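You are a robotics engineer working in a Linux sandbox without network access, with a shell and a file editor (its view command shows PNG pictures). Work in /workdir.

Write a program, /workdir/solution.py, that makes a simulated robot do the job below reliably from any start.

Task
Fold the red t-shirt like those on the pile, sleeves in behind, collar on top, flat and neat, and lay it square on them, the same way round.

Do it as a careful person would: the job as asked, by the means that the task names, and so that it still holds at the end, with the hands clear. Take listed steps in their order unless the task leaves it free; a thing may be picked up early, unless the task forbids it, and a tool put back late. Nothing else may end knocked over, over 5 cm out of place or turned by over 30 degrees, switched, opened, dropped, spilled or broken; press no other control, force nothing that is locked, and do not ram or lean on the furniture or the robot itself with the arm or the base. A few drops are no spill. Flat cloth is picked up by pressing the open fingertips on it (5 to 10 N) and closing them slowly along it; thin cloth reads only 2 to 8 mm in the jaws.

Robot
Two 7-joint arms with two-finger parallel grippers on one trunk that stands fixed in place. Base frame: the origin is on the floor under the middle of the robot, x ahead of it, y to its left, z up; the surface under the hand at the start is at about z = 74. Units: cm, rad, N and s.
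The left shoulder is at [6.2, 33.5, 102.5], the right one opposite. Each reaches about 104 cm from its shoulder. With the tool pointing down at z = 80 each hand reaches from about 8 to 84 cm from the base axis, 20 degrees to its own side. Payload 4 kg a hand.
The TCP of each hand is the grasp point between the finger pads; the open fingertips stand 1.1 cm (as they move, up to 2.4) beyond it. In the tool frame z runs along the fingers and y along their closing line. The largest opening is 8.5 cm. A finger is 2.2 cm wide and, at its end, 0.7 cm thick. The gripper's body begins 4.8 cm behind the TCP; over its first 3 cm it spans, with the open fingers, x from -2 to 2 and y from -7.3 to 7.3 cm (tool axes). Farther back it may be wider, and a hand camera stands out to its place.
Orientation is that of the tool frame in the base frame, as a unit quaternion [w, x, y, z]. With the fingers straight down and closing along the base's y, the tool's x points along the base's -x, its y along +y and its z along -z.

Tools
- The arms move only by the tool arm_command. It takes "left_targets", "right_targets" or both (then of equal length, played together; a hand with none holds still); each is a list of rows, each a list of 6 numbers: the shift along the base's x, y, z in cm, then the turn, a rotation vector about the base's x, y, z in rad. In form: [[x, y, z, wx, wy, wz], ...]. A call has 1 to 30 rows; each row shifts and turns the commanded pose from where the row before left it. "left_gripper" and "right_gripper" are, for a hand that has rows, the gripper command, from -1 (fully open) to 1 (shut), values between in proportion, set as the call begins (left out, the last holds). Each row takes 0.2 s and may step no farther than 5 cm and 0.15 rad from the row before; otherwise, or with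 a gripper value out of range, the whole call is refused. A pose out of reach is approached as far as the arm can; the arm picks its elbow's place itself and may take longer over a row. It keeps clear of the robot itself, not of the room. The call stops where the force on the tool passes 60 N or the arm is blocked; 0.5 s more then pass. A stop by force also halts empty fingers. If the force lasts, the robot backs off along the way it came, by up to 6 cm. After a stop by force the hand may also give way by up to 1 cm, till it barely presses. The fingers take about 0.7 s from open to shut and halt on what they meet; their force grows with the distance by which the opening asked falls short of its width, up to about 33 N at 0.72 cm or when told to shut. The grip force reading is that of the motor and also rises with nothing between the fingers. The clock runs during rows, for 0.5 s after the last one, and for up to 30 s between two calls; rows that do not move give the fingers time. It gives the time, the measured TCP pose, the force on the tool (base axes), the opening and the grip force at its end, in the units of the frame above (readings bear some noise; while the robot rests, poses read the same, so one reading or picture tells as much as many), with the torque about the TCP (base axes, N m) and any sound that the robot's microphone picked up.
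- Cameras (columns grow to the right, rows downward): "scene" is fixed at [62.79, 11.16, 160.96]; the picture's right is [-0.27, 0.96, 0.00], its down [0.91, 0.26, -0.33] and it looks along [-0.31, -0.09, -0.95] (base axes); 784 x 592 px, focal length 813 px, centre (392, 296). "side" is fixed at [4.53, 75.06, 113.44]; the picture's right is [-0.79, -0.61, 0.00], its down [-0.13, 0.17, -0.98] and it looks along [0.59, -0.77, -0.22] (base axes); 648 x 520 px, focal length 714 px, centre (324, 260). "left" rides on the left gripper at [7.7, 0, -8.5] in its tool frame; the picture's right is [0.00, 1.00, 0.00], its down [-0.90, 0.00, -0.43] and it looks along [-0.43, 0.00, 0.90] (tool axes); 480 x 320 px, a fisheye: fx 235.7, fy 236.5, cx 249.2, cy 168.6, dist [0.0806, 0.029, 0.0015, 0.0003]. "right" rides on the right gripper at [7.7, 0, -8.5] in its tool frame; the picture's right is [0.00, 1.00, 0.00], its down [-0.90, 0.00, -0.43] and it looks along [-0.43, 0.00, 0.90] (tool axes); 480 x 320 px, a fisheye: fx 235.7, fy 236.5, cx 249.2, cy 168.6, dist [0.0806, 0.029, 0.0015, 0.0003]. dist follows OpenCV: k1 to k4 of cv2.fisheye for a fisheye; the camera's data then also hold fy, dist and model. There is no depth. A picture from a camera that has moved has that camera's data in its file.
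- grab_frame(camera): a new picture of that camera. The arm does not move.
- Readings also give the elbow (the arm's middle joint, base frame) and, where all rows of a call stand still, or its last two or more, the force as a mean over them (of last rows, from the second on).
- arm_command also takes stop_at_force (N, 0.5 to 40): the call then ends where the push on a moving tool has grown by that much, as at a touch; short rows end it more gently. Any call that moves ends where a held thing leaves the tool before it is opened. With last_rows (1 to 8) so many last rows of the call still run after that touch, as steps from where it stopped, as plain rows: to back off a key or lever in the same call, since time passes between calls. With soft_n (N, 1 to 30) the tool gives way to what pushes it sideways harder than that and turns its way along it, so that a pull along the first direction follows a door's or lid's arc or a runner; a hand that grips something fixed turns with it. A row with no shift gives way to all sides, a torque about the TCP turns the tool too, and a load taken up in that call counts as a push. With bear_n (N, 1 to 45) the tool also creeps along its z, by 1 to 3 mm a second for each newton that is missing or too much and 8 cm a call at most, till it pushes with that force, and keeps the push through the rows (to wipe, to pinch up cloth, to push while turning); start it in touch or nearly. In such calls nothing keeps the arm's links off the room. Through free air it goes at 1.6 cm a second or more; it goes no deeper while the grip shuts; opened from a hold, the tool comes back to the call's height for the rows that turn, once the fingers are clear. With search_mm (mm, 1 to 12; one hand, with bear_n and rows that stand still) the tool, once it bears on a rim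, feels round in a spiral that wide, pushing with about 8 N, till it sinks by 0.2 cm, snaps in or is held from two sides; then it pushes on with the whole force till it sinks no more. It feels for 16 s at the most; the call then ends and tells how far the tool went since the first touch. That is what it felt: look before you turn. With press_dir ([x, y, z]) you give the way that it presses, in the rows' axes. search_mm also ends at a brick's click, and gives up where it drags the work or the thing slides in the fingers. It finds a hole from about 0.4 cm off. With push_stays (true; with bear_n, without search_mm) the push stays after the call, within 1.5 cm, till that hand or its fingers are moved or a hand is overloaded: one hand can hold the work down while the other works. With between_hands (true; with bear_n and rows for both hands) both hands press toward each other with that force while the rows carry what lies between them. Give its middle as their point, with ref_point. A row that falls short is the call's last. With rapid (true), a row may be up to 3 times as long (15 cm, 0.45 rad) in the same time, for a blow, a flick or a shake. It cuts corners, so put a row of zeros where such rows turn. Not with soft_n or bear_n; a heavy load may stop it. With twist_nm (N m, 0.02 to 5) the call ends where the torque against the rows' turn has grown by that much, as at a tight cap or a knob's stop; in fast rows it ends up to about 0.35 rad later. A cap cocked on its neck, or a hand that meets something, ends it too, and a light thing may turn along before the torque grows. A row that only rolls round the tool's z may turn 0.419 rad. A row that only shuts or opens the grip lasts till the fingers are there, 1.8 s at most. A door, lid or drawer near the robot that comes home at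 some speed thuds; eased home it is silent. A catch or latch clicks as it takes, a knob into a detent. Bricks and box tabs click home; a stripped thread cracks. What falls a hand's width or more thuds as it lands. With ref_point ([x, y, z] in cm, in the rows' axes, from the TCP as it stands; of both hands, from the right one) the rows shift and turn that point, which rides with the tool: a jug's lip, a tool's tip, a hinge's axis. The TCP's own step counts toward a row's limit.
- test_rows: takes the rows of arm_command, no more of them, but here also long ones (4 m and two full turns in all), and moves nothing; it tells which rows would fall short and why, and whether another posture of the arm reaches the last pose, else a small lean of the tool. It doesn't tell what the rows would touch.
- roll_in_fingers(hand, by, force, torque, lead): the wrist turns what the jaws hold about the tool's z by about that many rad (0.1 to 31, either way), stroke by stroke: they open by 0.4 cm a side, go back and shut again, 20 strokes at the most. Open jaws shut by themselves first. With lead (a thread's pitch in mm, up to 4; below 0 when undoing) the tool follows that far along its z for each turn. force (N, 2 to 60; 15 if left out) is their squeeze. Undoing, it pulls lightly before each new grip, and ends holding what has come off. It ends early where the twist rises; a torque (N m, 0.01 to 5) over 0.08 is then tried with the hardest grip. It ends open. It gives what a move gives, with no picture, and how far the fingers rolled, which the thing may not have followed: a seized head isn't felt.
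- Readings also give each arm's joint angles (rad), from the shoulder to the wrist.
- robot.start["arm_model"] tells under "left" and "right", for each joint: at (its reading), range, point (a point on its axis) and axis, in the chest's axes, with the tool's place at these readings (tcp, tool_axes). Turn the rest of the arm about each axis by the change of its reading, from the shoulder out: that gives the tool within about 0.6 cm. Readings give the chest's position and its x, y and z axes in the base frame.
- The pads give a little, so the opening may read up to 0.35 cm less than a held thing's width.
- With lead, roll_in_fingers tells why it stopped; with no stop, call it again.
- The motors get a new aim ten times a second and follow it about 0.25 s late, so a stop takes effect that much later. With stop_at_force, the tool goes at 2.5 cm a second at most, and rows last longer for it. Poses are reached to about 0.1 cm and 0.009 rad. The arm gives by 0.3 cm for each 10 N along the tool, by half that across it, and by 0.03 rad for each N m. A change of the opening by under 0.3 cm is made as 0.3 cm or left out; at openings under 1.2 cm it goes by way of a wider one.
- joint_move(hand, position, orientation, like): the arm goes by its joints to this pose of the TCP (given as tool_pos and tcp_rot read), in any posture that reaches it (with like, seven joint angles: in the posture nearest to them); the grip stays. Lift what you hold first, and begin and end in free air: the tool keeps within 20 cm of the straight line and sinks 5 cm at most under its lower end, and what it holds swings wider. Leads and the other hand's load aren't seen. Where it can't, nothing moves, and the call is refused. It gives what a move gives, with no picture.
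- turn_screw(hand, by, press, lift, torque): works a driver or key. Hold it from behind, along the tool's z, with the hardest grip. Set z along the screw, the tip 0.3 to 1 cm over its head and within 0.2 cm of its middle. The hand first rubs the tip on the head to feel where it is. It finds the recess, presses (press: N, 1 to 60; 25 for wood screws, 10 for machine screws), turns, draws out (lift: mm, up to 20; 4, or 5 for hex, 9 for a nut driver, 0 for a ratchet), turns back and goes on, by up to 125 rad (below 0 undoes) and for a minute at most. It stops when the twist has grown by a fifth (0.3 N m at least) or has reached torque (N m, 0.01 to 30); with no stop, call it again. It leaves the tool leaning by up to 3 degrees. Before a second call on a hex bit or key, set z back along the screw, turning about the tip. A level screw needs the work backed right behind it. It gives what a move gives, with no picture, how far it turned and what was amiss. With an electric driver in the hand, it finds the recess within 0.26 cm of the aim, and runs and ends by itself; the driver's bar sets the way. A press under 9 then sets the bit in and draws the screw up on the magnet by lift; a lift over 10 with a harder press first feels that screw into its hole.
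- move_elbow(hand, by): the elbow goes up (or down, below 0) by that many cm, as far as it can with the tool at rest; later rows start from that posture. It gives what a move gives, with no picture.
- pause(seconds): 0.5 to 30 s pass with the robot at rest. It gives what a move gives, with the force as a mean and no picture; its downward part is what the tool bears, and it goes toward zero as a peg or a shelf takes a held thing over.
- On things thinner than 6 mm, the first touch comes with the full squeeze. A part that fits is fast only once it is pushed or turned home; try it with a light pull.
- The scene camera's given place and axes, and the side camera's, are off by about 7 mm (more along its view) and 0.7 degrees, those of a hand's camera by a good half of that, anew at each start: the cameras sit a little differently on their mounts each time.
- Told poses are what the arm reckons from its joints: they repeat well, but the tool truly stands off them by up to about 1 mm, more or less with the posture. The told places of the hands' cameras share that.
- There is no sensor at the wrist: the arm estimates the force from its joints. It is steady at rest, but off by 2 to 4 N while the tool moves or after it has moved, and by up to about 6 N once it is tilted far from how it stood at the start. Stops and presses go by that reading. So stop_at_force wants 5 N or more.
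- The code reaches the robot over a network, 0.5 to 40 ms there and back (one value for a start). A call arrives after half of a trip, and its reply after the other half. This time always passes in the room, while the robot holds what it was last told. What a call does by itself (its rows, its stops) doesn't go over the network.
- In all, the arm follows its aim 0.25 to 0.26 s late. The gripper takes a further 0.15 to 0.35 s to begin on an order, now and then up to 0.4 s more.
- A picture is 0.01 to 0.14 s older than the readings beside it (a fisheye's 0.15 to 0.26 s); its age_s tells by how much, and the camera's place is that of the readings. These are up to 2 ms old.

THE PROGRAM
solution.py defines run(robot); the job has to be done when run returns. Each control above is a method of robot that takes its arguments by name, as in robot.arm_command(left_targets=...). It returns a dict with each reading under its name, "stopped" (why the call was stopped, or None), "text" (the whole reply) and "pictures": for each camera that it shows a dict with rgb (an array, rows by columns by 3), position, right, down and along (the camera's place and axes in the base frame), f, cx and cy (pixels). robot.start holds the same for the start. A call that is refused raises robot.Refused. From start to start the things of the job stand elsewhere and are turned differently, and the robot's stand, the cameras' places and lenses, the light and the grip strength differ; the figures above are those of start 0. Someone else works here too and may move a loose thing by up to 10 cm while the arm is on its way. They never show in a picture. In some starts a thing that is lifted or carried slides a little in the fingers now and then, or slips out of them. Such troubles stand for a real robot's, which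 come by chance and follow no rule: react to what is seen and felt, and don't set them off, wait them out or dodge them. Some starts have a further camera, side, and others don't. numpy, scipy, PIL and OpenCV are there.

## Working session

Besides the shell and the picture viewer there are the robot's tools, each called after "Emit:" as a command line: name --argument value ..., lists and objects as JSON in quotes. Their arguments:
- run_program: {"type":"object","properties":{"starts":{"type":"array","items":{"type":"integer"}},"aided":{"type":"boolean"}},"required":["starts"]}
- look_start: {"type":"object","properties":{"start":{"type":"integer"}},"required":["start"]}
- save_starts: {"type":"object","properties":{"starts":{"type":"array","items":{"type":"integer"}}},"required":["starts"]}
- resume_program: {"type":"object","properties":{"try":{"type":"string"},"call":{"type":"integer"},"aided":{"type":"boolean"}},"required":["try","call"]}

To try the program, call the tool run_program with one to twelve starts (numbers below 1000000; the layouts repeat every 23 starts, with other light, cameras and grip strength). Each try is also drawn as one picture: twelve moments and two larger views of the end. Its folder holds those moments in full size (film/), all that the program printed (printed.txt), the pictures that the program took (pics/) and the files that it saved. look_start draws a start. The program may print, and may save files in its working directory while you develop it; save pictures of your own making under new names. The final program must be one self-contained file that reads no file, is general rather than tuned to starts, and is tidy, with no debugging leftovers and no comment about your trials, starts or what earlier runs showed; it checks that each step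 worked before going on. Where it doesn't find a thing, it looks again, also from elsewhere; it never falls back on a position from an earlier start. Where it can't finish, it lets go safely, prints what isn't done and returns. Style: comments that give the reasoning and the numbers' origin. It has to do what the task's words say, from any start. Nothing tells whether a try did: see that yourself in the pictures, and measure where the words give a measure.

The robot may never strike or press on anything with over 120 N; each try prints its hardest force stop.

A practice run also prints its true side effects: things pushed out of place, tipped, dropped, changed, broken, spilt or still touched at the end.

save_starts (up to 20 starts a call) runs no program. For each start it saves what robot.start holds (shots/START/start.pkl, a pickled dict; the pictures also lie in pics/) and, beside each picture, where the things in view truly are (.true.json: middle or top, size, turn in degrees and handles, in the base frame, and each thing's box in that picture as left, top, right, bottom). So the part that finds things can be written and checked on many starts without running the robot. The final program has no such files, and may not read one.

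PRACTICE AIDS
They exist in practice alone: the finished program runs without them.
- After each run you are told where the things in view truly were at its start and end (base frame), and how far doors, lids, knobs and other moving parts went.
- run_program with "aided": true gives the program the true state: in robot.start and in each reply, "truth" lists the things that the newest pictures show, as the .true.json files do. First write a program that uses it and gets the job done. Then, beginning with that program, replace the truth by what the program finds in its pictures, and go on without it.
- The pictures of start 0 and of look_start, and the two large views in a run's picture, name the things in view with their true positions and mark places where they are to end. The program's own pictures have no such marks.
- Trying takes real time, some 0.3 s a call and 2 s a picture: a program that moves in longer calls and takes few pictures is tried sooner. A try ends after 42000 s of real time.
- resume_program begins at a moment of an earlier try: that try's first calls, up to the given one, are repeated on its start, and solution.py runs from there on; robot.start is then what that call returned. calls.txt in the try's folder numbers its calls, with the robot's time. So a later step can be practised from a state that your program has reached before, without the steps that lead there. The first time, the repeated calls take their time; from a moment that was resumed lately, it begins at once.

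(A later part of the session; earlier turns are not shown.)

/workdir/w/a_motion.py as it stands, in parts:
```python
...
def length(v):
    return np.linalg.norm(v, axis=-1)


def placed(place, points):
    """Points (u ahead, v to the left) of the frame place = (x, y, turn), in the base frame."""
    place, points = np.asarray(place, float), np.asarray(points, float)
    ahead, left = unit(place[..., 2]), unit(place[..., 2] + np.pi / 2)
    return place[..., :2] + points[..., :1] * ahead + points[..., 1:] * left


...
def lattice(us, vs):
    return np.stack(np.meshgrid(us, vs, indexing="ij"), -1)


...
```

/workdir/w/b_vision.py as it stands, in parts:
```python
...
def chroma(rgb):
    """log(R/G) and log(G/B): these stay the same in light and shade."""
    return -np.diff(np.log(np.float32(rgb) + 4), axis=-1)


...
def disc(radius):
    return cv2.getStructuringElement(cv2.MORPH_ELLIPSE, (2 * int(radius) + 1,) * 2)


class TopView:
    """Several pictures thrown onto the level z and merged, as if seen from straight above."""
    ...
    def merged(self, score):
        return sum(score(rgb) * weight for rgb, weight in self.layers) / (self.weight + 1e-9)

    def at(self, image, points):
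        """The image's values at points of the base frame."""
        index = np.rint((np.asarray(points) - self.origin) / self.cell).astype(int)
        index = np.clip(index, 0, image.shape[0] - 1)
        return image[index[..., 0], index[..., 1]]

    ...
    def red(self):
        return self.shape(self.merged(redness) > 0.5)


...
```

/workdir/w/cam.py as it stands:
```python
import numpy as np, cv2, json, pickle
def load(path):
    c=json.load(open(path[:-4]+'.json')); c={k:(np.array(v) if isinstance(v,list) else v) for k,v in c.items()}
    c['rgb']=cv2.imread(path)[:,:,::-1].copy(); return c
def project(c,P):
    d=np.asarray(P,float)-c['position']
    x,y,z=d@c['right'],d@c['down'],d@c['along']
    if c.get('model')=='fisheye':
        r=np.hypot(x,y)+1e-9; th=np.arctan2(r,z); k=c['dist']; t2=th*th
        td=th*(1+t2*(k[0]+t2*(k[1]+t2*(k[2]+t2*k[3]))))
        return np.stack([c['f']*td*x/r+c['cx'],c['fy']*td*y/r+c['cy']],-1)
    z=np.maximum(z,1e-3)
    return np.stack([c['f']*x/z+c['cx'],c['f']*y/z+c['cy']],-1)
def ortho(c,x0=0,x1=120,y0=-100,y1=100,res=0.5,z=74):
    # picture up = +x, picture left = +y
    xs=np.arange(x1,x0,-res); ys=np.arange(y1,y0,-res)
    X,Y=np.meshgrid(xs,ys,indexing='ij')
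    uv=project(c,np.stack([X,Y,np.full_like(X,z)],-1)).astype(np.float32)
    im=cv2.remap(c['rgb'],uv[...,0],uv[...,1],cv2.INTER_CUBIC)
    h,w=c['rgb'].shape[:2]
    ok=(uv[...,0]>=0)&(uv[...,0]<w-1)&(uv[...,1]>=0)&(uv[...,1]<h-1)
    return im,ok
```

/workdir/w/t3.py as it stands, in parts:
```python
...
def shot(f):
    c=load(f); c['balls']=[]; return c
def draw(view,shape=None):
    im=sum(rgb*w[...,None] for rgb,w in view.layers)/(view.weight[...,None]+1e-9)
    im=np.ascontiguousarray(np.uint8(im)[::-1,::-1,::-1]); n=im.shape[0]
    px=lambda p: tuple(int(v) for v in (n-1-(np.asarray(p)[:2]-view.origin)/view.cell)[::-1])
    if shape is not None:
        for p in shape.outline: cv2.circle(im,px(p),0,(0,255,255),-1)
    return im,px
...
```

Emit:
run_program --starts '[0,1,2,3,4,5,6,7,8,9,10,11]' --aided true

```text
start 0: the program ran to its end; ended at 39 s after 29 calls; force stops 0; side effects: none; picture: runs/008_start0/film.png
truly, at the start (base frame, cm): red t-shirt middle [53.6, 7.7, 76.6], its own corners (two of the hem, then the upper outer ends) [[55.2, 6.7, 74.1], [53.0, 13.0, 74.1], [51.5, 17.0, 74.5], [58.7, -0.7, 74.1]], the middle of its top edge [55.7, 19.0, 74.1], 24% lying open; folded teal t-shirt middle [58.7, -20.1, 77.1], turned -97.0 degrees; folded grey t-shirt middle [59.6, -20.5, 75.0], turned -100.0 degrees
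truly, at the end (base frame, cm): red t-shirt middle [53.6, 7.7, 76.6], its own corners (two of the hem, then the upper outer ends) [[55.2, 6.7, 74.1], [53.0, 13.0, 74.1], [51.5, 17.0, 74.5], [58.7, -0.7, 74.1]], the middle of its top edge [55.7, 19.0, 74.1], 24% lying open; folded teal t-shirt middle [58.7, -20.1, 77.1], turned -97.0 degrees; folded grey t-shirt middle [59.6, -20.5, 75.0], turned -100.0 degrees

start 1: the program ran to its end; ended at 39 s after 29 calls; force stops 0; side effects: none; picture: runs/008_start1/film.png
truly, at the start (base frame, cm): red t-shirt middle [65.7, 30.4, 76.6], its own corners (two of the hem, then the upper outer ends) [[67.6, 30.2, 74.1], [62.9, 34.9, 74.1], [59.8, 37.9, 74.5], [74.0, 25.0, 74.1]], the middle of its top edge [62.8, 41.5, 74.1], 24% lying open; folded teal t-shirt middle [66.9, -8.0, 77.1], turned -75.0 degrees; folded grey t-shirt middle [67.9, -6.8, 75.0], turned -77.0 degrees
truly, at the end (base frame, cm): red t-shirt middle [65.7, 30.4, 76.6], its own corners (two of the hem, then the upper outer ends) [[67.6, 30.2, 74.1], [62.9, 34.9, 74.1], [59.8, 37.9, 74.5], [74.0, 25.0, 74.1]], the middle of its top edge [62.8, 41.5, 74.1], 24% lying open; folded teal t-shirt middle [66.9, -8.0, 77.1], turned -75.0 degrees

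start 2: the program ran to its end; ended at 41 s after 29 calls; force stops 0; side effects: none; picture: runs/008_start2/film.png
truly, at the start (base frame, cm): red t-shirt middle [62.7, -6.1, 76.6], its own corners (two of the hem, then the upper outer ends) [[64.2, -7.4, 74.1], [62.9, -0.8, 74.1], [62.1, 3.3, 74.5], [66.5, -15.3, 74.1]], the middle of its top edge [66.6, 4.7, 74.1], 24% lying open; folded teal t-shirt middle [67.1, -50.0, 77.1], turned -123.0 degrees; folded grey t-shirt middle [68.0, -49.8, 75.0], turned -125.0 degrees
truly, at the end (base frame, cm): red t-shirt middle [62.7, -6.1, 76.6], its own corners (two of the hem, then the upper outer ends) [[64.2, -7.4, 74.1], [62.9, -0.8, 74.1], [62.1, 3.3, 74.5], [66.5, -15.3, 74.1]], the middle of its top edge [66.6, 4.7, 74.1], 24% lying open

start 3: the program ran to its end; ended at 39 s after 29 calls; force stops 0; side effects: none; picture: runs/008_start3/film.png
truly, at the start (base frame, cm): red t-shirt middle [51.0, -0.8, 76.6], its own corners (two of the hem, then the upper outer ends) [[52.8, -1.4, 74.1], [49.3, 4.3, 74.1], [47.1, 7.8, 74.5], [57.8, -8.0, 74.1]], the middle of its top edge [50.8, 10.7, 74.1], 24% lying open; folded teal t-shirt middle [47.5, -30.7, 77.1], turned -92.0 degrees; folded grey t-shirt middle [48.5, -30.6, 75.0], turned -95.0 degrees
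truly, at the end (base frame, cm): red t-shirt middle [51.0, -0.8, 76.6], its own corners (two of the hem, then the upper outer ends) [[52.8, -1.4, 74.1], [49.3, 4.3, 74.1], [47.1, 7.8, 74.5], [57.8, -8.0, 74.1]], the middle of its top edge [50.8, 10.7, 74.1], 24% lying open; folded teal t-shirt middle [47.5, -30.7, 77.1], turned -92.0 degrees; folded grey t-shirt middle [48.5, -30.6, 75.0], turned -95.0 degrees

start 4: the program ran to its end; ended at 40 s after 29 calls; force stops 0; side effects: none; picture: runs/008_start4/film.png
truly, at the start (base frame, cm): red t-shirt middle [65.4, 2.2, 76.6], its own corners (two of the hem, then the upper outer ends) [[67.0, 1.2, 74.1], [64.8, 7.5, 74.1], [63.3, 11.5, 74.5], [70.5, -6.3, 74.1]], the middle of its top edge [67.5, 13.5, 74.1], 24% lying open; folded teal t-shirt middle [57.3, -22.4, 77.1], turned -76.0 degrees; folded grey t-shirt middle [58.3, -21.2, 75.0], turned -78.0 degrees
truly, at the end (base frame, cm): red t-shirt middle [65.4, 2.2, 76.6], its own corners (two of the hem, then the upper outer ends) [[67.0, 1.2, 74.1], [64.8, 7.5, 74.1], [63.3, 11.5, 74.5], [70.5, -6.3, 74.1]], the middle of its top edge [67.5, 13.5, 74.1], 24% lying open; folded teal t-shirt middle [57.3, -22.4, 77.1], turned -76.0 degrees; folded grey t-shirt middle [58.3, -21.2, 75.0], turned -78.0 degrees

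start 5: the program ran to its end; ended at 39 s after 29 calls; force stops 0; side effects: none; picture: runs/008_start5/film.png
truly, at the start (base frame, cm): red t-shirt middle [59.5, 2.8, 76.6], its own corners (two of the hem, then the upper outer ends) [[61.2, 2.0, 74.1], [58.3, 8.0, 74.1], [56.5, 11.8, 74.5], [65.4, -5.1, 74.1]], the middle of its top edge [60.5, 14.3, 74.1], 24% lying open; folded teal t-shirt middle [51.6, -26.6, 77.1], turned -116.0 degrees; folded grey t-shirt middle [52.5, -26.2, 75.0], turned -119.0 degrees
truly, at the end (base frame, cm): red t-shirt middle [59.5, 2.8, 76.6], its own corners (two of the hem, then the upper outer ends) [[61.2, 2.0, 74.1], [58.3, 8.0, 74.1], [56.5, 11.8, 74.5], [65.4, -5.1, 74.1]], the middle of its top edge [60.5, 14.3, 74.1], 24% lying open; folded teal t-shirt middle [51.6, -26.6, 77.1], turned -116.0 degrees; folded grey t-shirt middle [52.5, -26.2, 75.0], turned -119.0 degrees

start 6: the program ran to its end; ended at 40 s after 29 calls; force stops 0; side effects: none; picture: runs/008_start6/film.png
truly, at the start (base frame, cm): red t-shirt middle [56.3, 5.4, 76.6], its own corners (two of the hem, then the upper outer ends) [[58.1, 4.8, 74.1], [54.4, 10.4, 74.1], [52.1, 13.9, 74.5], [63.3, -1.7, 74.1]], the middle of its top edge [55.7, 16.8, 74.1], 24% lying open; folded teal t-shirt middle [48.2, -31.2, 77.1], turned -61.0 degrees; folded grey t-shirt middle [48.9, -30.7, 75.0], turned -64.0 degrees
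truly, at the end (base frame, cm): red t-shirt middle [56.3, 5.4, 76.6], its own corners (two of the hem, then the upper outer ends) [[58.1, 4.8, 74.1], [54.4, 10.4, 74.1], [52.1, 13.9, 74.5], [63.3, -1.7, 74.1]], the middle of its top edge [55.7, 16.8, 74.1], 24% lying open; folded teal t-shirt middle [48.2, -31.2, 77.1], turned -61.0 degrees; folded grey t-shirt middle [48.9, -30.7, 75.0], turned -64.0 degrees

start 7: the program ran to its end; ended at 40 s after 29 calls; force stops 0; side effects: none; picture: runs/008_start7/film.png
truly, at the start (base frame, cm): red t-shirt middle [62.1, -3.6, 76.6], its own corners (two of the hem, then the upper outer ends) [[64.0, -4.0, 74.1], [59.9, 1.3, 74.1], [57.2, 4.5, 74.5], [69.6, -10.0, 74.1]], the middle of its top edge [60.6, 7.8, 74.1], 24% lying open; folded teal t-shirt middle [61.3, -37.2, 77.1], turned -69.0 degrees; folded grey t-shirt middle [62.1, -36.3, 75.0], turned -71.0 degrees
truly, at the end (base frame, cm): red t-shirt middle [62.1, -3.6, 76.6], its own corners (two of the hem, then the upper outer ends) [[64.0, -4.0, 74.1], [59.9, 1.3, 74.1], [57.2, 4.5, 74.5], [69.6, -10.0, 74.1]], the middle of its top edge [60.6, 7.8, 74.1], 24% lying open; folded teal t-shirt middle [61.3, -37.2, 77.1], turned -69.0 degrees; folded grey t-shirt middle [62.1, -36.3, 75.0], turned -71.0 degrees

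start 8: the program ran to its end; ended at 42 s after 29 calls; force stops 0; side effects: none; picture: runs/008_start8/film.png
truly, at the start (base frame, cm): red t-shirt middle [49.0, 16.3, 76.6], its own corners (two of the hem, then the upper outer ends) [[50.7, 15.6, 74.1], [47.5, 21.4, 74.1], [45.4, 25.1, 74.5], [55.4, 8.7, 74.1]], the middle of its top edge [49.3, 27.8, 74.1], 24% lying open; folded teal t-shirt middle [47.2, -29.7, 77.1], turned -96.0 degrees; folded grey t-shirt middle [48.2, -30.0, 75.0], turned -99.0 degrees
truly, at the end (base frame, cm): red t-shirt middle [49.0, 16.3, 76.6], its own corners (two of the hem, then the upper outer ends) [[50.7, 15.6, 74.1], [47.5, 21.4, 74.1], [45.4, 25.1, 74.5], [55.4, 8.7, 74.1]], the middle of its top edge [49.3, 27.8, 74.1], 24% lying open

start 9: the program ran to its end; ended at 39 s after 29 calls; force stops 0; side effects: none; picture: runs/008_start9/film.png
truly, at the start (base frame, cm): red t-shirt middle [63.3, -2.2, 76.6], its own corners (two of the hem, then the upper outer ends) [[64.7, -3.5, 74.1], [63.8, 3.2, 74.1], [63.2, 7.3, 74.5], [66.5, -11.5, 74.1]], the middle of its top edge [67.8, 8.4, 74.1], 24% lying open; folded teal t-shirt middle [53.1, -34.7, 77.1], turned -102.0 degrees; folded grey t-shirt middle [54.1, -34.8, 75.0], turned -105.0 degrees
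truly, at the end (base frame, cm): red t-shirt middle [63.3, -2.2, 76.6], its own corners (two of the hem, then the upper outer ends) [[64.7, -3.5, 74.1], [63.8, 3.2, 74.1], [63.2, 7.3, 74.5], [66.5, -11.5, 74.1]], the middle of its top edge [67.8, 8.4, 74.1], 24% lying open; folded teal t-shirt middle [53.1, -34.7, 77.1], turned -102.0 degrees; folded grey t-shirt middle [54.1, -34.8, 75.0], turned -105.0 degrees

start 10: the program ran to its end; ended at 39 s after 29 calls; force stops 0; side effects: none; picture: runs/008_start10/film.png
truly, at the start (base frame, cm): red t-shirt middle [41.0, -0.2, 76.6], its own corners (two of the hem, then the upper outer ends) [[42.4, -1.6, 74.1], [41.6, 5.1, 74.1], [41.0, 9.2, 74.5], [44.1, -9.6, 74.1]], the middle of its top edge [45.6, 10.3, 74.1], 24% lying open; folded teal t-shirt middle [53.0, -47.5, 77.1], turned -56.0 degrees; folded grey t-shirt middle [53.4, -47.0, 75.0], turned -58.0 degrees
truly, at the end (base frame, cm): red t-shirt middle [41.0, -0.2, 76.6], its own corners (two of the hem, then the upper outer ends) [[42.4, -1.6, 74.1], [41.6, 5.1, 74.1], [41.0, 9.2, 74.5], [44.1, -9.6, 74.1]], the middle of its top edge [45.6, 10.3, 74.1], 24% lying open

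start 11: the program ran to its end; ended at 42 s after 29 calls; force stops 0; side effects: none; picture: runs/008_start11/film.png
truly, at the start (base frame, cm): red t-shirt middle [56.4, 1.3, 76.6], its own corners (two of the hem, then the upper outer ends) [[58.3, 1.5, 74.1], [52.9, 5.3, 74.1], [49.4, 7.7, 74.5], [65.5, -2.7, 74.1]], the middle of its top edge [51.7, 11.8, 74.1], 24% lying open; folded teal t-shirt middle [60.3, -34.7, 77.1], turned -122.0 degrees; folded grey t-shirt middle [61.2, -34.5, 75.0], turned -125.0 degrees
truly, at the end (base frame, cm): red t-shirt middle [56.4, 1.3, 76.6], its own corners (two of the hem, then the upper outer ends) [[58.3, 1.5, 74.1], [52.9, 5.3, 74.1], [49.4, 7.7, 74.5], [65.5, -2.7, 74.1]], the middle of its top edge [51.7, 11.8, 74.1], 24% lying open; folded teal t-shirt middle [60.3, -34.7, 77.1], turned -122.0 degrees
```

Emit:
run_program --starts '[12,13,14,15,16,17,18,19,20,21,22]' --aided true

```text
start 12: the program ran to its end; ended at 44 s after 29 calls; force stops 0; side effects: none; picture: runs/009_start12/film.png
truly, at the start (base frame, cm): red t-shirt middle [52.0, -15.5, 76.6], its own corners (two of the hem, then the upper outer ends) [[53.9, -15.5, 74.1], [48.6, -11.4, 74.1], [45.2, -8.8, 74.5], [60.8, -19.9, 74.1]], the middle of its top edge [47.7, -4.8, 74.1], 24% lying open; folded teal t-shirt middle [56.6, -53.2, 77.1], turned -112.0 degrees; folded grey t-shirt middle [57.5, -52.8, 75.0], turned -115.0 degrees
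truly, at the end (base frame, cm): red t-shirt middle [52.0, -15.5, 76.6], its own corners (two of the hem, then the upper outer ends) [[53.9, -15.5, 74.1], [48.6, -11.4, 74.1], [45.2, -8.8, 74.5], [60.8, -19.9, 74.1]], the middle of its top edge [47.7, -4.8, 74.1], 24% lying open

start 13: the program ran to its end; ended at 39 s after 29 calls; force stops 0; side effects: none; picture: runs/009_start13/film.png
truly, at the start (base frame, cm): red t-shirt middle [67.9, -39.7, 76.6], its own corners (two of the hem, then the upper outer ends) [[68.9, -41.3, 74.1], [69.9, -34.7, 74.1], [70.4, -30.5, 74.5], [68.4, -49.5, 74.1]], the middle of its top edge [75.1, -30.7, 74.1], 24% lying open; folded teal t-shirt middle [48.9, -61.2, 77.1], turned -134.0 degrees; folded grey t-shirt middle [49.9, -61.6, 75.0], turned -136.0 degrees
truly, at the end (base frame, cm): red t-shirt middle [67.9, -39.7, 76.6], its own corners (two of the hem, then the upper outer ends) [[68.9, -41.3, 74.1], [69.9, -34.7, 74.1], [70.4, -30.5, 74.5], [68.4, -49.5, 74.1]], the middle of its top edge [75.1, -30.7, 74.1], 24% lying open; folded teal t-shirt middle [48.9, -61.2, 77.1], turned -134.0 degrees; folded grey t-shirt middle [49.9, -61.6, 75.0], turned -137.0 degrees

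start 14: the program ran to its end; ended at 41 s after 29 calls; force stops 0; side effects: none; picture: runs/009_start14/film.png
truly, at the start (base frame, cm): red t-shirt middle [57.7, 12.2, 76.6], its own corners (two of the hem, then the upper outer ends) [[59.4, 11.3, 74.1], [56.8, 17.5, 74.1], [55.1, 21.3, 74.5], [63.3, 4.1, 74.1]], the middle of its top edge [59.2, 23.6, 74.1], 24% lying open; folded teal t-shirt middle [65.1, -16.2, 77.1], turned -122.0 degrees; folded grey t-shirt middle [65.9, -16.0, 75.0], turned -125.0 degrees
truly, at the end (base frame, cm): red t-shirt middle [57.7, 12.2, 76.6], its own corners (two of the hem, then the upper outer ends) [[59.4, 11.3, 74.1], [56.8, 17.5, 74.1], [55.1, 21.3, 74.5], [63.3, 4.1, 74.1]], the middle of its top edge [59.2, 23.6, 74.1], 24% lying open; folded teal t-shirt middle [65.1, -16.2, 77.1], turned -122.0 degrees; folded grey t-shirt middle [65.9, -16.0, 75.0], turned -125.0 degrees

start 15: the program ran to its end; ended at 39 s after 29 calls; force stops 0; side effects: none; picture: runs/009_start15/film.png
truly, at the start (base frame, cm): red t-shirt middle [59.9, 17.1, 76.6], its own corners (two of the hem, then the upper outer ends) [[61.8, 16.7, 74.1], [57.6, 21.9, 74.1], [55.0, 25.2, 74.5], [67.5, 10.7, 74.1]], the middle of its top edge [58.3, 28.5, 74.1], 24% lying open; folded teal t-shirt middle [43.6, -25.9, 77.1], turned -82.0 degrees; folded grey t-shirt middle [44.8, -24.9, 75.0], turned -85.0 degrees
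truly, at the end (base frame, cm): red t-shirt middle [59.9, 17.1, 76.6], its own corners (two of the hem, then the upper outer ends) [[61.8, 16.7, 74.1], [57.6, 21.9, 74.1], [55.0, 25.2, 74.5], [67.5, 10.7, 74.1]], the middle of its top edge [58.3, 28.5, 74.1], 24% lying open; folded teal t-shirt middle [43.6, -25.9, 77.1], turned -82.0 degrees; folded grey t-shirt middle [44.8, -24.9, 75.0], turned -85.0 degrees

start 16: the program ran to its end; ended at 40 s after 29 calls; force stops 0; side effects: none; picture: runs/009_start16/film.png
truly, at the start (base frame, cm): red t-shirt middle [48.8, -16.9, 76.6], its own corners (two of the hem, then the upper outer ends) [[50.7, -17.4, 74.1], [46.6, -12.1, 74.1], [44.0, -8.7, 74.5], [56.3, -23.4, 74.1]], the middle of its top edge [47.4, -5.5, 74.1], 24% lying open; folded teal t-shirt middle [54.8, -57.4, 77.1], turned -62.0 degrees; folded grey t-shirt middle [55.4, -57.0, 75.0], turned -64.0 degrees
truly, at the end (base frame, cm): red t-shirt middle [48.8, -16.9, 76.6], its own corners (two of the hem, then the upper outer ends) [[50.7, -17.4, 74.1], [46.6, -12.1, 74.1], [44.0, -8.7, 74.5], [56.3, -23.4, 74.1]], the middle of its top edge [47.4, -5.5, 74.1], 24% lying open

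start 17: the program ran to its end; ended at 40 s after 29 calls; force stops 0; side effects: none; picture: runs/009_start17/film.png
truly, at the start (base frame, cm): red t-shirt middle [60.9, 1.7, 76.6], its own corners (two of the hem, then the upper outer ends) [[62.8, 1.3, 74.1], [58.6, 6.5, 74.1], [56.0, 9.8, 74.5], [68.5, -4.6, 74.1]], the middle of its top edge [59.3, 13.1, 74.1], 24% lying open; folded teal t-shirt middle [52.3, -29.2, 77.1], turned -70.0 degrees; folded grey t-shirt middle [53.1, -28.2, 75.0], turned -73.0 degrees
truly, at the end (base frame, cm): red t-shirt middle [60.9, 1.7, 76.6], its own corners (two of the hem, then the upper outer ends) [[62.8, 1.3, 74.1], [58.6, 6.5, 74.1], [56.0, 9.8, 74.5], [68.5, -4.6, 74.1]], the middle of its top edge [59.3, 13.1, 74.1], 24% lying open; folded teal t-shirt middle [52.3, -29.2, 77.1], turned -70.0 degrees; folded grey t-shirt middle [53.1, -28.2, 75.0], turned -73.0 degrees

start 18: the program ran to its end; ended at 42 s after 29 calls; force stops 0; side effects: none; picture: runs/009_start18/film.png
truly, at the start (base frame, cm): red t-shirt middle [62.3, -3.7, 76.6], its own corners (two of the hem, then the upper outer ends) [[64.2, -4.0, 74.1], [59.7, 0.9, 74.1], [56.8, 4.0, 74.5], [70.3, -9.5, 74.1]], the middle of its top edge [59.9, 7.5, 74.1], 24% lying open; folded teal t-shirt middle [58.9, -37.6, 77.1], turned -61.0 degrees; folded grey t-shirt middle [59.5, -37.1, 75.0], turned -63.0 degrees
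truly, at the end (base frame, cm): red t-shirt middle [62.3, -3.7, 76.6], its own corners (two of the hem, then the upper outer ends) [[64.2, -4.0, 74.1], [59.7, 0.9, 74.1], [56.8, 4.0, 74.5], [70.3, -9.5, 74.1]], the middle of its top edge [59.9, 7.5, 74.1], 24% lying open; folded teal t-shirt middle [58.9, -37.6, 77.1], turned -61.0 degrees; folded grey t-shirt middle [59.5, -37.1, 75.0], turned -63.0 degrees

start 19: the program ran to its end; ended at 17 s after 11 calls; force stops 0; side effects: none; picture: runs/009_start19/film.png
truly, at the start (base frame, cm): red t-shirt middle [63.6, 45.0, 76.6], its own corners (two of the hem, then the upper outer ends) [[65.1, 43.8, 74.1], [63.5, 50.3, 74.1], [62.4, 54.4, 74.5], [67.9, 36.1, 74.1]], the middle of its top edge [66.8, 56.0, 74.1], 24% lying open; folded teal t-shirt middle [68.7, -0.6, 77.1], turned -58.0 degrees
truly, at the end (base frame, cm): red t-shirt middle [63.6, 45.0, 76.6], its own corners (two of the hem, then the upper outer ends) [[65.1, 43.8, 74.1], [63.5, 50.3, 74.1], [62.4, 54.4, 74.5], [67.9, 36.1, 74.1]], the middle of its top edge [66.8, 56.0, 74.1], 24% lying open; folded teal t-shirt middle [68.7, -0.6, 77.1], turned -58.0 degrees; folded grey t-shirt middle [69.3, -0.1, 75.0], turned -61.0 degrees
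abs(reach - 50) / 10)], self.table_z + 4)
                   ~~~~~~~~~~~~~~~~^^^^^^^^^^^^^^^^^^^^^^^^^^^^^^^^^^^^^^^^^^^^^^^^^^^^^^^^^^^^^^^^^^^^^^^^^^^^^^^^^^^^
  File "solution.py", line 918, in g
    r=f(self,*a,**k)
  File "solution.py", line 536, in feel_height
    raise Mishap("felt nothing where the pictures show a surface")
<run_path>.Mishap: felt nothing where the pictures show a surface

start 20: the program ran to its end; ended at 41 s after 29 calls; force stops 0; side effects: none; picture: runs/009_start20/film.png
truly, at the start (base frame, cm): red t-shirt middle [66.2, -0.4, 76.6], its own corners (two of the hem, then the upper outer ends) [[67.9, -1.4, 74.1], [65.5, 4.9, 74.1], [64.0, 8.8, 74.5], [71.5, -8.8, 74.1]], the middle of its top edge [68.1, 10.9, 74.1], 24% lying open; folded teal t-shirt middle [58.5, -35.3, 77.1], turned -74.0 degrees; folded grey t-shirt middle [59.5, -34.2, 75.0], turned -77.0 degrees
truly, at the end (base frame, cm): red t-shirt middle [66.2, -0.4, 76.6], its own corners (two of the hem, then the upper outer ends) [[67.9, -1.4, 74.1], [65.5, 4.9, 74.1], [64.0, 8.8, 74.5], [71.5, -8.8, 74.1]], the middle of its top edge [68.1, 10.9, 74.1], 24% lying open; folded teal t-shirt middle [58.5, -35.3, 77.1], turned -74.0 degrees; folded grey t-shirt middle [59.5, -34.2, 75.0], turned -77.0 degrees

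start 21: the program ran to its end; ended at 40 s after 29 calls; force stops 0; side effects: none; picture: runs/009_start21/film.png
truly, at the start (base frame, cm): red t-shirt middle [52.0, -8.0, 76.6], its own corners (two of the hem, then the upper outer ends) [[53.7, -8.8, 74.1], [50.5, -2.9, 74.1], [48.5, 0.8, 74.5], [58.3, -15.6, 74.1]], the middle of its top edge [52.4, 3.5, 74.1], 24% lying open; folded teal t-shirt middle [45.1, -38.9, 77.1], turned -82.0 degrees; folded grey t-shirt middle [46.3, -37.9, 75.0], turned -85.0 degrees
truly, at the end (base frame, cm): red t-shirt middle [52.0, -8.0, 76.6], its own corners (two of the hem, then the upper outer ends) [[53.7, -8.8, 74.1], [50.5, -2.9, 74.1], [48.5, 0.8, 74.5], [58.3, -15.6, 74.1]], the middle of its top edge [52.4, 3.5, 74.1], 24% lying open; folded teal t-shirt middle [45.1, -38.9, 77.1], turned -82.0 degrees; folded grey t-shirt middle [46.3, -37.9, 75.0], turned -85.0 degrees

start 22: the program ran to its end; ended at 40 s after 29 calls; force stops 0; side effects: none; picture: runs/009_start22/film.png
truly, at the start (base frame, cm): red t-shirt middle [68.4, -6.9, 76.6], its own corners (two of the hem, then the upper outer ends) [[70.0, -7.9, 74.1], [67.9, -1.6, 74.1], [66.5, 2.4, 74.5], [73.3, -15.5, 74.1]], the middle of its top edge [70.7, 4.3, 74.1], 24% lying open
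truly, at the end (base frame, cm): red t-shirt middle [68.4, -6.9, 76.6], its own corners (two of the hem, then the upper outer ends) [[70.0, -7.9, 74.1], [67.9, -1.6, 74.1], [66.5, 2.4, 74.5], [73.3, -15.5, 74.1]], the middle of its top edge [70.7, 4.3, 74.1], 24% lying open; folded teal t-shirt middle [76.6, -31.4, 77.1], turned -88.0 degrees
```

```bash
cd /workdir; wc -l solution.py w/*_*.py; mkdir -p w/scenes; for s in $(seq 0 22); do d=$(ls -d runs/00[89]_start$s); cp $d/scene.pkl w/scenes/$s.pkl 2>/dev/null; echo $s $(grep -h -E "^(height|pile|tip|END)|!" $d/log.txt | sed 's/left reaches.*,/ /; s/misfit/m/; s/height/h/'| tr '\n' ' ' | cut -c1-260); done; python3 - <<'E'
import cv2,numpy as np,glob
ims=[]
for s in range(23):
    im=cv2.imread(glob.glob(f'runs/00[89]_start{s}/d01*')[0])[70:300]; cv2.putText(im,str(s),(5,25),0,0.8,(255,255,0),2); ims.append(cv2.resize(im,(320,184),interpolation=cv2.INTER_AREA))
ims+=[0*ims[0]]*2
cv2.imwrite('w/s.png',np.vstack([np.hstack(ims[i*5:i*5+5]) for i in range(5)]))
E
```

```text
  975 solution.py
  194 w/a_motion.py
  236 w/b_vision.py
  467 w/c_job.py
   72 w/x_log.py
    5 w/x_survey.py
 1949 total
0 ! stopped in row 2 (left hand): the force on the tool changed by as much as was asked; the commanded pose now lies on the row's line, as far along as the tool got h 74.03 [56, 38] ! stopped in row 3 (right hand): the force on the tool changed by as
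1 ! stopped in row 2 (right hand): the force on the tool changed by as much as was asked; the commanded pose now lies on the row's line, as far along as the tool got h 73.97 [56, -38] ! stopped in row 3 (right hand): the force on the tool changed by
2 ! stopped in row 2 (left hand): the force on the tool changed by as much as was asked; the commanded pose now lies on the row's line, as far along as the tool got h 73.99 [56, 38] ! stopped in row 3 (right hand): the force on the tool changed by as
3 ! stopped in row 1 (left hand): the force on the tool changed by as much as was asked; the commanded pose now lies on the row's line, as far along as the tool got h 76.02 [56, 38] ! stopped in row 3 (right hand): the force on the tool changed by as
4 ! stopped in row 2 (left hand): the force on the tool changed by as much as was asked; the commanded pose now lies on the row's line, as far along as the tool got h 73.99 [56, 38] ! stopped in row 3 (right hand): the force on the tool changed by as
5 ! stopped in row 2 (left hand): the force on the tool changed by as much as was asked; the commanded pose now lies on the row's line, as far along as the tool got h 73.89 [56, 38] ! stopped in row 3 (right hand): the force on the tool changed by as
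6 ! stopped in row 2 (left hand): the force on the tool changed by as much as was asked; the commanded pose now lies on the row's line, as far along as the tool got h 74.02 [56, 38] ! stopped in row 3 (right hand): the force on the tool changed by as
7 ! stopped in row 2 (left hand): the force on the tool changed by as much as was asked; the commanded pose now lies on the row's line, as far along as the tool got h 74.02 [56, 38] ! stopped in row 3 (right hand): the force on the tool changed by as
8 ! stopped in row 2 (left hand): the force on the tool changed by as much as was asked; the commanded pose now lies on the row's line, as far along as the tool got h 73.98 [54, 48] ! stopped in row 3 (right hand): the force on the tool changed by as
9 ! stopped in row 2 (left hand): the force on the tool changed by as much as was asked; the commanded pose now lies on the row's line, as far along as the tool got h 73.99 [56, 38] ! stopped in row 3 (right hand): the force on the tool changed by as
10 ! stopped in row 2 (left hand): the force on the tool changed by as much as was asked; the commanded pose now lies on the row's line, as far along as the tool got h 74.01 [56, 38] ! stopped in row 3 (right hand): the force on the tool changed by as
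11 ! stopped in row 2 (left hand): the force on the tool changed by as much as was asked; the commanded pose now lies on the row's line, as far along as the tool got h 73.97 [56, 38] ! stopped in row 3 (right hand): the force on the tool changed by as
12 ! stopped in row 2 (left hand): the force on the tool changed by as much as was asked; the commanded pose now lies on the row's line, as far along as the tool got h 74.0 [56, 38] ! stopped in row 3 (right hand): the force on the tool changed by as
13 ! stopped in row 2 (right hand): the force on the tool changed by as much as was asked; the commanded pose now lies on the row's line, as far along as the tool got h 74.0 [54, -18] ! stopped in row 3 (right hand): the force on the tool changed by a
14 ! stopped in row 2 (left hand): the force on the tool changed by as much as was asked; the commanded pose now lies on the row's line, as far along as the tool got h 74.06 [56, 38] ! stopped in row 3 (right hand): the force on the tool changed by as
15 ! stopped in row 2 (left hand): the force on the tool changed by as much as was asked; the commanded pose now lies on the row's line, as far along as the tool got h 73.98 [54, 48] ! stopped in row 3 (right hand): the force on the tool changed by as
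16 ! stopped in row 2 (left hand): the force on the tool changed by as much as was asked; the commanded pose now lies on the row's line, as far along as the tool got h 73.96 [56, 38] ! stopped in row 3 (right hand): the force on the tool changed by as
17 ! stopped in row 2 (left hand): the force on the tool changed by as much as was asked; the commanded pose now lies on the row's line, as far along as the tool got h 74.03 [56, 38] ! stopped in row 3 (right hand): the force on the tool changed by as
18 ! stopped in row 2 (left hand): the force on the tool changed by as much as was asked; the commanded pose now lies on the row's line, as far along as the tool got h 73.98 [56, 38] ! stopped in row 3 (right hand): the force on the tool changed by as
19 END real 56
20 ! stopped in row 2 (left hand): the force on the tool changed by as much as was asked; the commanded pose now lies on the row's line, as far along as the tool got h 73.96 [56, 38] ! stopped in row 3 (right hand): the force on the tool changed by as
21 ! stopped in row 2 (left hand): the force on the tool changed by as much as was asked; the commanded pose now lies on the row's line, as far along as the tool got h 73.99 [56, 38] ! stopped in row 3 (right hand): the force on the tool changed by as
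22 ! stopped in row 2 (left hand): the force on the tool changed by as much as was asked; the commanded pose now lies on the row's line, as far along as the tool got h 73.98 [56, 38] ! stopped in row 3 (right hand): the force on the tool changed by as
```

View /workdir/w/s.png

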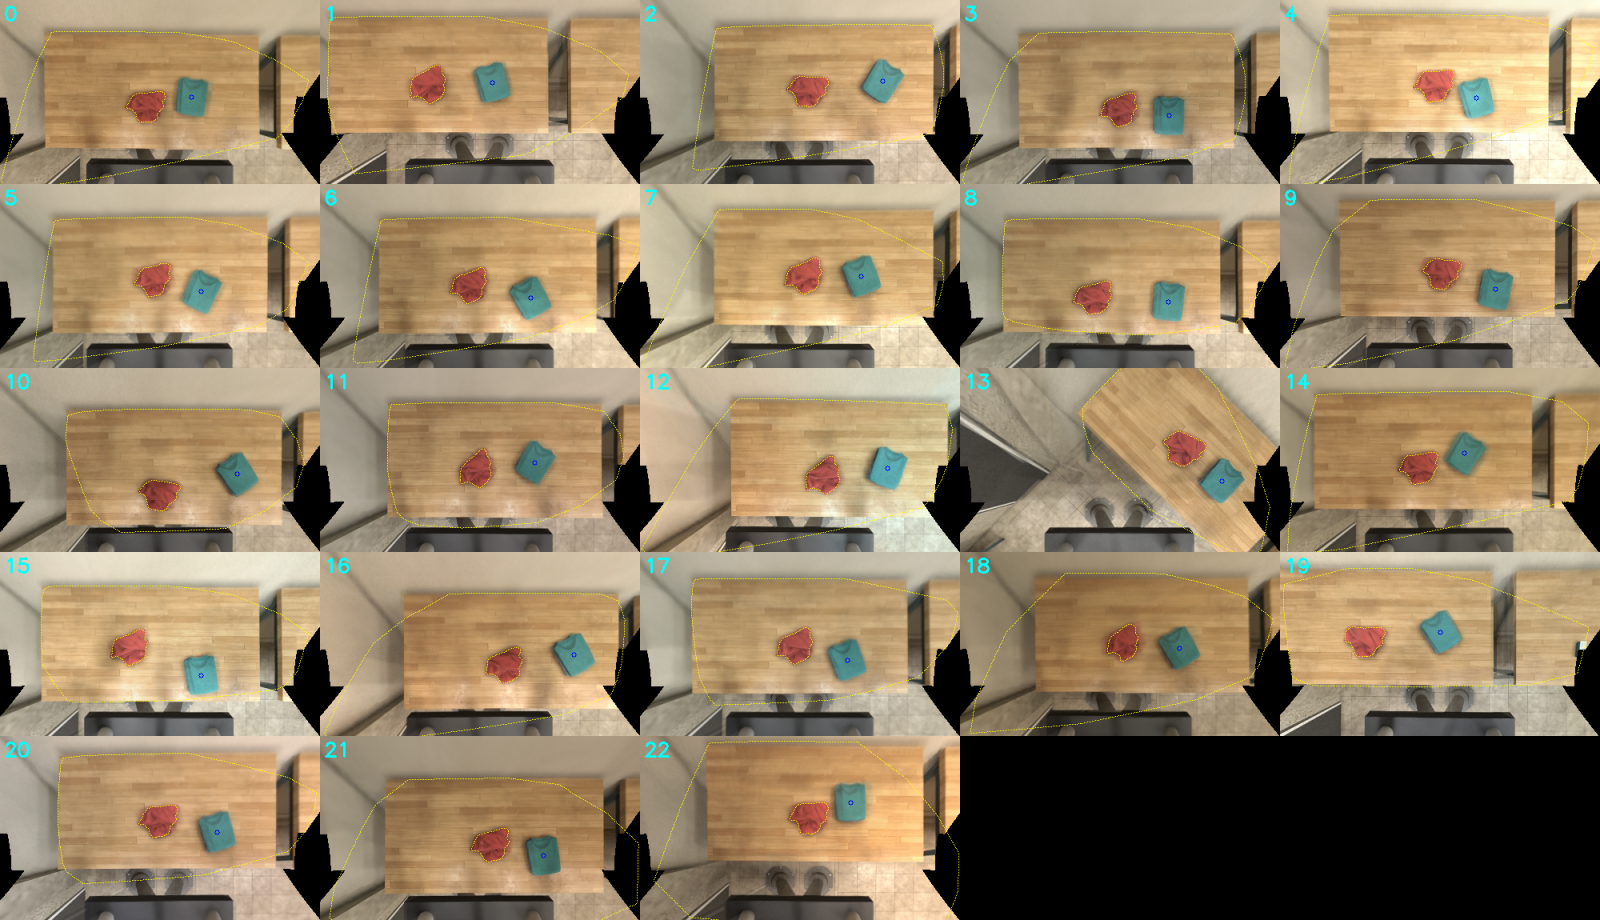

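```bash
cd /workdir; for s in $(seq 0 22); do d=$(ls -d runs/00[89]_start$s); echo $s $(grep -h -E "^(height|pile|tip|END)" $d/log.txt | sed -E 's/left reaches \[.*, (.*), (.*)\]/lean \1 \2/; s/misfit/m/; s/height ([0-9.]*).*/h\1/; s/^tip.*to s2/s2/; s/^pile \[[^]]*\]//'| tr '\n' ' ' | cut -c1-200); done; grep -v '!' runs/008_start3/log.txt | cut -c1-150 | sed -n 5,14p;  grep -v '!' runs/008_start5/log.txt | cut -c1-150 | sed -n 5,8p; grep -h '!' runs/00[89]*/log.txt | cut -c1-60| sort | uniq -c
cat > w/t5.py <<'E'
from t3 import *
def find_table(view, inside):
    """The table top as a Box: the rectangle round the point `inside` at whose four edges the
    wood's colour (red over blue) drops most sharply."""
    warmth = np.clip(view.merged(lambda rgb: chroma(rgb).sum(-1)), 0, None)
    wood = np.median(warmth[length(view.xy - inside) < 35])
    # The shirts, which are far from the wood's colour, must not count as edges.
    plain = (view.weight > 0) & (length(view.merged2 - view.wood2) < 0.45) if 0 else (view.weight > 0)
    out, across = np.arange(8, 110, 0.5), np.arange(-24, 24.1, 2)
    edges = []
    turns = np.radians(np.arange(0, 360, 2))
    for turn in turns:
        points = placed(np.r_[inside, turn], lattice(out, across))
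        w = np.minimum(view.at(warmth, points), 1.15*wood)
        ok = view.at(plain, points)
        step = np.where(ok[:-6] & ok[6:], w[:-6] - w[6:], 0)
        drop = np.percentile(step, 30, axis=1) / wood
        first = np.argmax(drop > 0.6*drop.max())
        k = first + np.argmax(drop[first:first+6])
        edges.append((out[k + 3], drop[k]))
    edges = np.array(edges).reshape(4, -1, 2)
    best = np.argmax(edges[..., 1].sum(0))
    return turns[best], edges[:, best]
ims=[]
for s in range(23):
    d=glob.glob(f'runs/00[89]_start{s}')[0]
    F=[f for f in sorted(glob.glob(d+'/pics/*.png')) if not '000_' in f][:6]
    v=TopView([shot(f) for f in F],(55,0),100,74,0.5); sh=v.red()
    t=time.time(); turn,e=find_table(v,sh.middle); print(s,round(np.degrees(turn)),e[:,1].round(2),e[0,0]+e[2,0],e[1,0]+e[3,0],round(time.time()-t,2))
    im,px=draw(v)
    P=placed(np.r_[sh.middle,turn],[(e[0,0],e[1,0]),(-e[2,0],e[1,0]),(-e[2,0],-e[3,0]),(e[0,0],-e[3,0])])
    cv2.polylines(im,[np.array([px(p) for p in P])],True,(255,0,0),2)
    im=im[70:300].copy(); cv2.putText(im,str(s),(5,25),0,0.8,(255,255,0),2); ims.append(cv2.resize(im,(256,147),interpolation=cv2.INTER_AREA))
ims+=[0*ims[0]]*2
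cv2.imwrite('w/s.png',np.vstack([np.hstack(ims[i*5:i*5+5]) for i in range(5)]))
E
python3 w/t5.py
```

```text
0 h74.03 h77.81 21.54 17.4 m 0.2 sure 1.34 err [0.29, 0.11] -0.95 s2 1.07 lean 0.0 -0.0 END real 128
1 h73.97 h77.72 21.71 17.92 m 0.24 sure 1.19 err [0.24, 0.07] 0.33 s2 1.72 lean 0.0 -0.0 END real 136
2 h73.99 h78.06 21.77 17.47 m 0.17 sure 1.45 err [0.12, -0.1] 1.51 s2 1.44 lean 0.12 -0.3 END real 134
3 h76.02 h77.94 21.52 17.18 m 0.2 sure 1.36 err [0.24, 0.19] 1.79 s2 0.52 lean 0.0 -0.0 END real 128
4 h73.99 h78.16 21.98 17.16 m 0.26 sure 1.25 err [0.17, -0.25] -0.92 s2 2.02 lean 0.14 -0.22 END real 127
5 h73.89 h77.75 22.33 17.6 m 0.28 sure 1.12 err [0.03, 0.26] 0.28 s2 1.33 lean 0.02 -0.03 END real 130
6 h74.02 h77.81 21.9 17.72 m 0.21 sure 1.29 err [0.21, 0.08] -1.06 s2 1.46 lean 0.0 -0.0 END real 136
7 h74.02 h77.69 21.63 17.36 m 0.25 sure 1.22 err [0.14, 0.05] 2.68 s2 1.35 lean 0.19 -0.18 END real 143
8 h73.98 h77.77 21.25 17.84 m 0.29 sure 1.1 err [0.04, 0.14] -2.39 s2 1.04 lean 0.0 -0.0 END real 145
9 h73.99 h78.04 22.23 17.49 m 0.24 sure 1.32 err [0.15, 0.26] 1.44 s2 1.16 lean 0.1 -0.2 END real 134
10 h74.01 h77.62 21.29 17.16 m 0.18 sure 1.43 err [0.06, -0.06] 0.46 s2 1.02 lean 0.0 -0.0 END real 127
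11 h73.97 h77.72 21.53 17.52 m 0.23 sure 1.26 err [0.03, 0.19] -2.87 s2 1.0 lean 0.0 -0.0 END real 144
12 h74.0 h78.11 21.65 17.43 m 0.2 sure 1.32 err [0.17, -0.14] -0.3 s2 1.52 lean 0.21 -0.11 END real 135
13 h74.0 h78.08 22.11 17.98 m 0.2 sure 1.35 err [0.24, 0.14] 0.62 s2 1.46 left reaches None END real 129
14 h74.06 h77.84 21.61 17.53 m 0.2 sure 1.27 err [-0.04, 0.09] 0.43 s2 1.0 lean 0.0 -0.0 END real 127
15 h73.98 h78.01 21.82 17.83 m 0.23 sure 1.31 err [0.03, 0.13] 0.15 s2 1.03 lean 0.0 -0.0 END real 135
16 h73.96 h78.09 21.66 17.9 m 0.25 sure 1.22 err [0.35, 0.26] 0.18 s2 1.29 lean 0.14 -0.15 END real 126
17 h74.03 h77.76 21.57 17.45 m 0.2 sure 1.33 err [0.19, 0.13] -0.1 s2 1.18 lean 0.09 -0.08 END real 132
18 h73.98 h78.0 22.84 18.13 m 0.37 sure 1.05 err [0.49, 0.38] -3.69 s2 1.43 lean 0.18 -0.16 END real 139
19 END real 56
20 h73.96 h78.08 21.4 17.48 m 0.18 sure 1.43 err [0.35, -0.14] 0.52 s2 1.55 lean 0.17 -0.27 END real 135
21 h73.99 h78.07 21.25 17.17 m 0.21 sure 1.32 err [0.09, 0.13] 0.48 s2 1.14 lean 0.05 -0.06 END real 131
22 h73.98 h78.0 21.54 17.43 m 0.22 sure 1.21 err [-0.23, 0.07] 1.05 s2 0.94 lean 0.28 -0.34 END real 130
  t=12.5 dt=3.8 rows=10 real=10  L [55.99, 38.06, 80.35] F[3.1, 0.4, -1.1] w=0.0 g=26.7 R [32.19, -33.44, 110.53] F[0.2, 0.2, -0.3] w=0.0 g=26.5
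  t=14.2 dt=1.7 rows=2 real=5 stopped in row 1 (left hand): the force on the tool changed by as much as was asked; the commanded pose now lies on the 
  t=15.7 dt=1.5 rows=4 real=3  L [55.98, 38.09, 94.51] F[0.1, 1.4, 1.5] w=3.0 g=0.0
height 76.02 [56, 38]
  t=17.8 dt=2.1 rows=8 real=6  L [32.22, 33.29, 112.44] F[1.6, 1.2, 0.1] w=0.0 g=26.1 R [47.27, -30.88, 90.52] F[0.4, -0.1, 0.8] w=0.0 g=26.6
  t=22.9 dt=5.1 rows=4 real=17 stopped in row 3 (right hand): the force on the tool changed by as much as was asked; the commanded pose now lies on th
  t=24.2 dt=1.3 rows=4 real=6  R [47.21, -30.86, 96.41] F[0.7, 0.0, -0.7] w=3.0 g=0.0
height 77.94 [47.31, -30.78]
  t=26.9 dt=2.7 rows=11 real=8  L [32.25, 33.3, 112.45] F[0.1, -0.2, -2.1] w=0.0 g=26.6 R [46.21, -40.91, 107.47] F[1.3, -0.5, 0.5] w=3.0 g=0.0
  t=28.0 dt=1.1 rows=3 real=3  L [32.24, 33.3, 112.45] F[0.1, 0.3, -1.8] w=0.0 g=26.1 R [47.0, -32.97, 107.41] F[1.3, -0.3, 0.9] w=3.0 g=0.0
  t=12.1 dt=3.2 rows=10 real=9  L [56.05, 38.05, 80.36] F[0.7, -0.4, 0.9] w=0.0 g=26.9 R [32.28, -33.48, 110.44] F[0.6, -1.8, 1.2] w=0.0 g=30.8
  t=14.7 dt=2.6 rows=2 real=7 stopped in row 2 (left hand): the force on the tool changed by as much as was asked; the commanded pose now lies on the 
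  t=16.3 dt=1.6 rows=5 real=4  L [56.01, 38.01, 94.41] F[0.5, -1.1, -0.4] w=3.01 g=0.0
height 73.89 [56, 38]
      1       ! stopped in row 1 (left hand): the force on the tool 
     19       ! stopped in row 2 (left hand): the force on the tool 
      2       ! stopped in row 2 (right hand): the force on the tool
     22       ! stopped in row 3 (right hand): the force on the tool
0 0 [0.6  0.56 0.44 0.21] 82.0 134.0 0.2
1 2 [0.51 0.5  0.36 0.37] 72.0 136.0 0.2
2 0 [0.62 0.63 0.29 0.14] 71.5 135.0 0.2
3 0 [0.67 0.65 0.3  0.31] 72.5 135.0 0.2
4 0 [0.67 0.64 0.39 0.37] 93.5 151.5 0.2
5 0 [0.62 0.6  0.46 0.21] 82.5 134.5 0.2
6 0 [0.64 0.6  0.44 0.23] 81.5 136.0 0.2
7 88 [0.49 0.35 0.15 0.6 ] 137.0 86.5 0.2
8 0 [0.63 0.64 0.41 0.23] 71.5 136.0 0.2
9 0 [0.6  0.56 0.4  0.26] 71.5 134.5 0.2
10 0 [0.68 0.64 0.6  0.2 ] 76.5 134.0 0.2
11 0 [0.72 0.65 0.43 0.26] 81.5 134.5 0.2
12 88 [0.37 0.32 0.06 0.76] 87.5 72.5 0.2
13 46 [0.59 0.38 0.03 0.6 ] 84.0 73.5 0.2
14 0 [0.55 0.54 0.33 0.28] 71.5 136.0 0.21
15 0 [0.77 0.69 0.37 0.35] 71.0 136.5 0.2
16 0 [0.61 0.51 0.52 0.01] 76.5 87.0 0.2
17 0 [0.7  0.69 0.37 0.31] 72.0 135.0 0.2
18 88 [0.44 0.28 0.15 0.41] 136.0 71.5 0.15
19 88 [0.01 0.48 0.4  0.61] 93.0 71.5 0.16
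20 0 [0.64 0.62 0.46 0.26] 71.5 136.5 0.12
21 0 [0.66 0.57 0.53 0.2 ] 76.0 136.0 0.12
22 0 [0.37 0.52 0.37 0.16] 72.5 137.5 0.13
```

```bash
cd /workdir; cat > w/t5.py <<'E'
from t3 import *
def find_table(view, inside):
    tint = view.merged(lambda rgb: chroma(rgb)[..., 0]), view.merged(lambda rgb: chroma(rgb)[..., 1])
    tint = np.dstack(tint)
    wood = np.median(tint[length(view.xy - inside) < 35], axis=0)
    warmth = tint @ wood / (wood @ wood)
    light = view.merged(lambda rgb: np.log(rgb.sum(-1) + 30.0))
    coloured = (length(tint - warmth[..., None].clip(0,1) * wood) > 0.3)
    plain = (view.weight > 0) & (cv2.dilate(np.uint8(coloured), disc(6)) == 0)
    out, across = np.arange(4, 120, 0.5), np.arange(-30, 30.1, 2)
    edges = []
    turns = np.radians(np.arange(0, 360, 2))
    for turn in turns:
        points = placed(np.r_[inside, turn], lattice(out, across))
        w, l, ok = (view.at(image, points) for image in (warmth, light, plain))
        step = np.where(ok[:-5] & ok[5:], w[:-5] - w[5:] + np.abs(l[:-5] - l[5:]), 0)
        drop = np.percentile(step, 40, axis=1)
        first = np.argmax(drop > min(0.2,0.9*drop.max()))
        k = first + np.argmax(drop[first:first+6])
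        edges.append((out[k + 2], drop[k]))
    edges = np.array(edges).reshape(4, -1, 2)
    best = np.argmax(edges[..., 1].sum(0))
    return turns[best], edges[:, best]
ims=[]
for s in range(23):
    d=glob.glob(f'runs/00[89]_start{s}')[0]
    F=[f for f in sorted(glob.glob(d+'/pics/*.png')) if not '000_' in f][:6]
    v=TopView([shot(f) for f in F],(55,0),100,74,0.5); sh=v.red()
    t=time.time(); turn,e=find_table(v,sh.middle); print(s,round(np.degrees(turn)),e[:,1].round(2),e[0,0]+e[2,0],e[1,0]+e[3,0],round(time.time()-t,2),end=' | ' if s%2 else '\n')
    im,px=draw(v)
    P=placed(np.r_[sh.middle,turn],[(e[0,0],e[1,0]),(-e[2,0],e[1,0]),(-e[2,0],-e[3,0]),(e[0,0],-e[3,0])])
    cv2.polylines(im,[np.array([px(p) for p in P])],True,(255,0,0),2)
    im=im[70:300].copy(); cv2.putText(im,str(s),(5,25),0,0.8,(255,255,0),2); ims.append(cv2.resize(im,(256,147),interpolation=cv2.INTER_AREA))
ims+=[0*ims[0]]*2
cv2.imwrite('w/s.png',np.vstack([np.hstack(ims[i*5:i*5+5]) for i in range(5)]))
E
python3 w/t5.py
```

```text
0 88 [0.64 0.5  0.55 0.59] 133.5 71.5 0.34
1 2 [0.47 0.58 0.61 0.82] 71.0 135.5 0.28 | 2 88 [0.73 0.81 0.83 0.53] 136.0 72.0 0.31
3 88 [0.75 0.61 0.66 0.62] 134.0 72.0 0.21 | 4 0 [0.24 0.77 0.3  0.74] 51.0 137.0 0.21
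5 88 [0.67 0.57 0.86 0.52] 133.5 72.0 0.2 | 6 88 [0.69 0.57 0.78 0.57] 136.0 72.0 0.2
7 0 [0.63 0.68 0.69 0.83] 71.5 137.0 0.2 | 8 0 [0.61 0.76 0.6  0.68] 71.0 135.5 0.2
9 88 [0.59 0.53 0.88 0.55] 133.5 71.0 0.2 | 10 0 [0.25 0.82 1.57 0.64] 55.0 134.0 0.2
11 88 [0.8  0.68 0.79 0.68] 133.0 71.5 0.2 | 12 0 [0.28 0.94 0.84 0.05] 52.5 82.0 0.2
13 44 [0.61 0.45 0.06 0.6 ] 79.0 71.0 0.2 | 14 2 [0.49 0.55 0.79 0.78] 71.5 135.5 0.19
15 0 [0.24 0.81 0.69 0.91] 53.0 135.5 0.2 | 16 0 [0.21 0.79 1.54 0.05] 53.5 90.0 0.2
17 2 [0.63 0.78 0.84 0.87] 70.5 135.0 0.3 | 18 0 [0.41 0.66 0.66 0.78] 71.5 133.5 0.22
19 88 [0.03 0.66 0.9  0.23] 122.5 52.5 0.21 | 20 88 [0.75 0.54 0.83 0.53] 135.5 70.0 0.2
21 0 [0.22 0.74 1.44 0.59] 53.5 135.5 0.21 | 22 2 [0.33 0.68 0.5  0.75] 71.5 135.0 0.33
```

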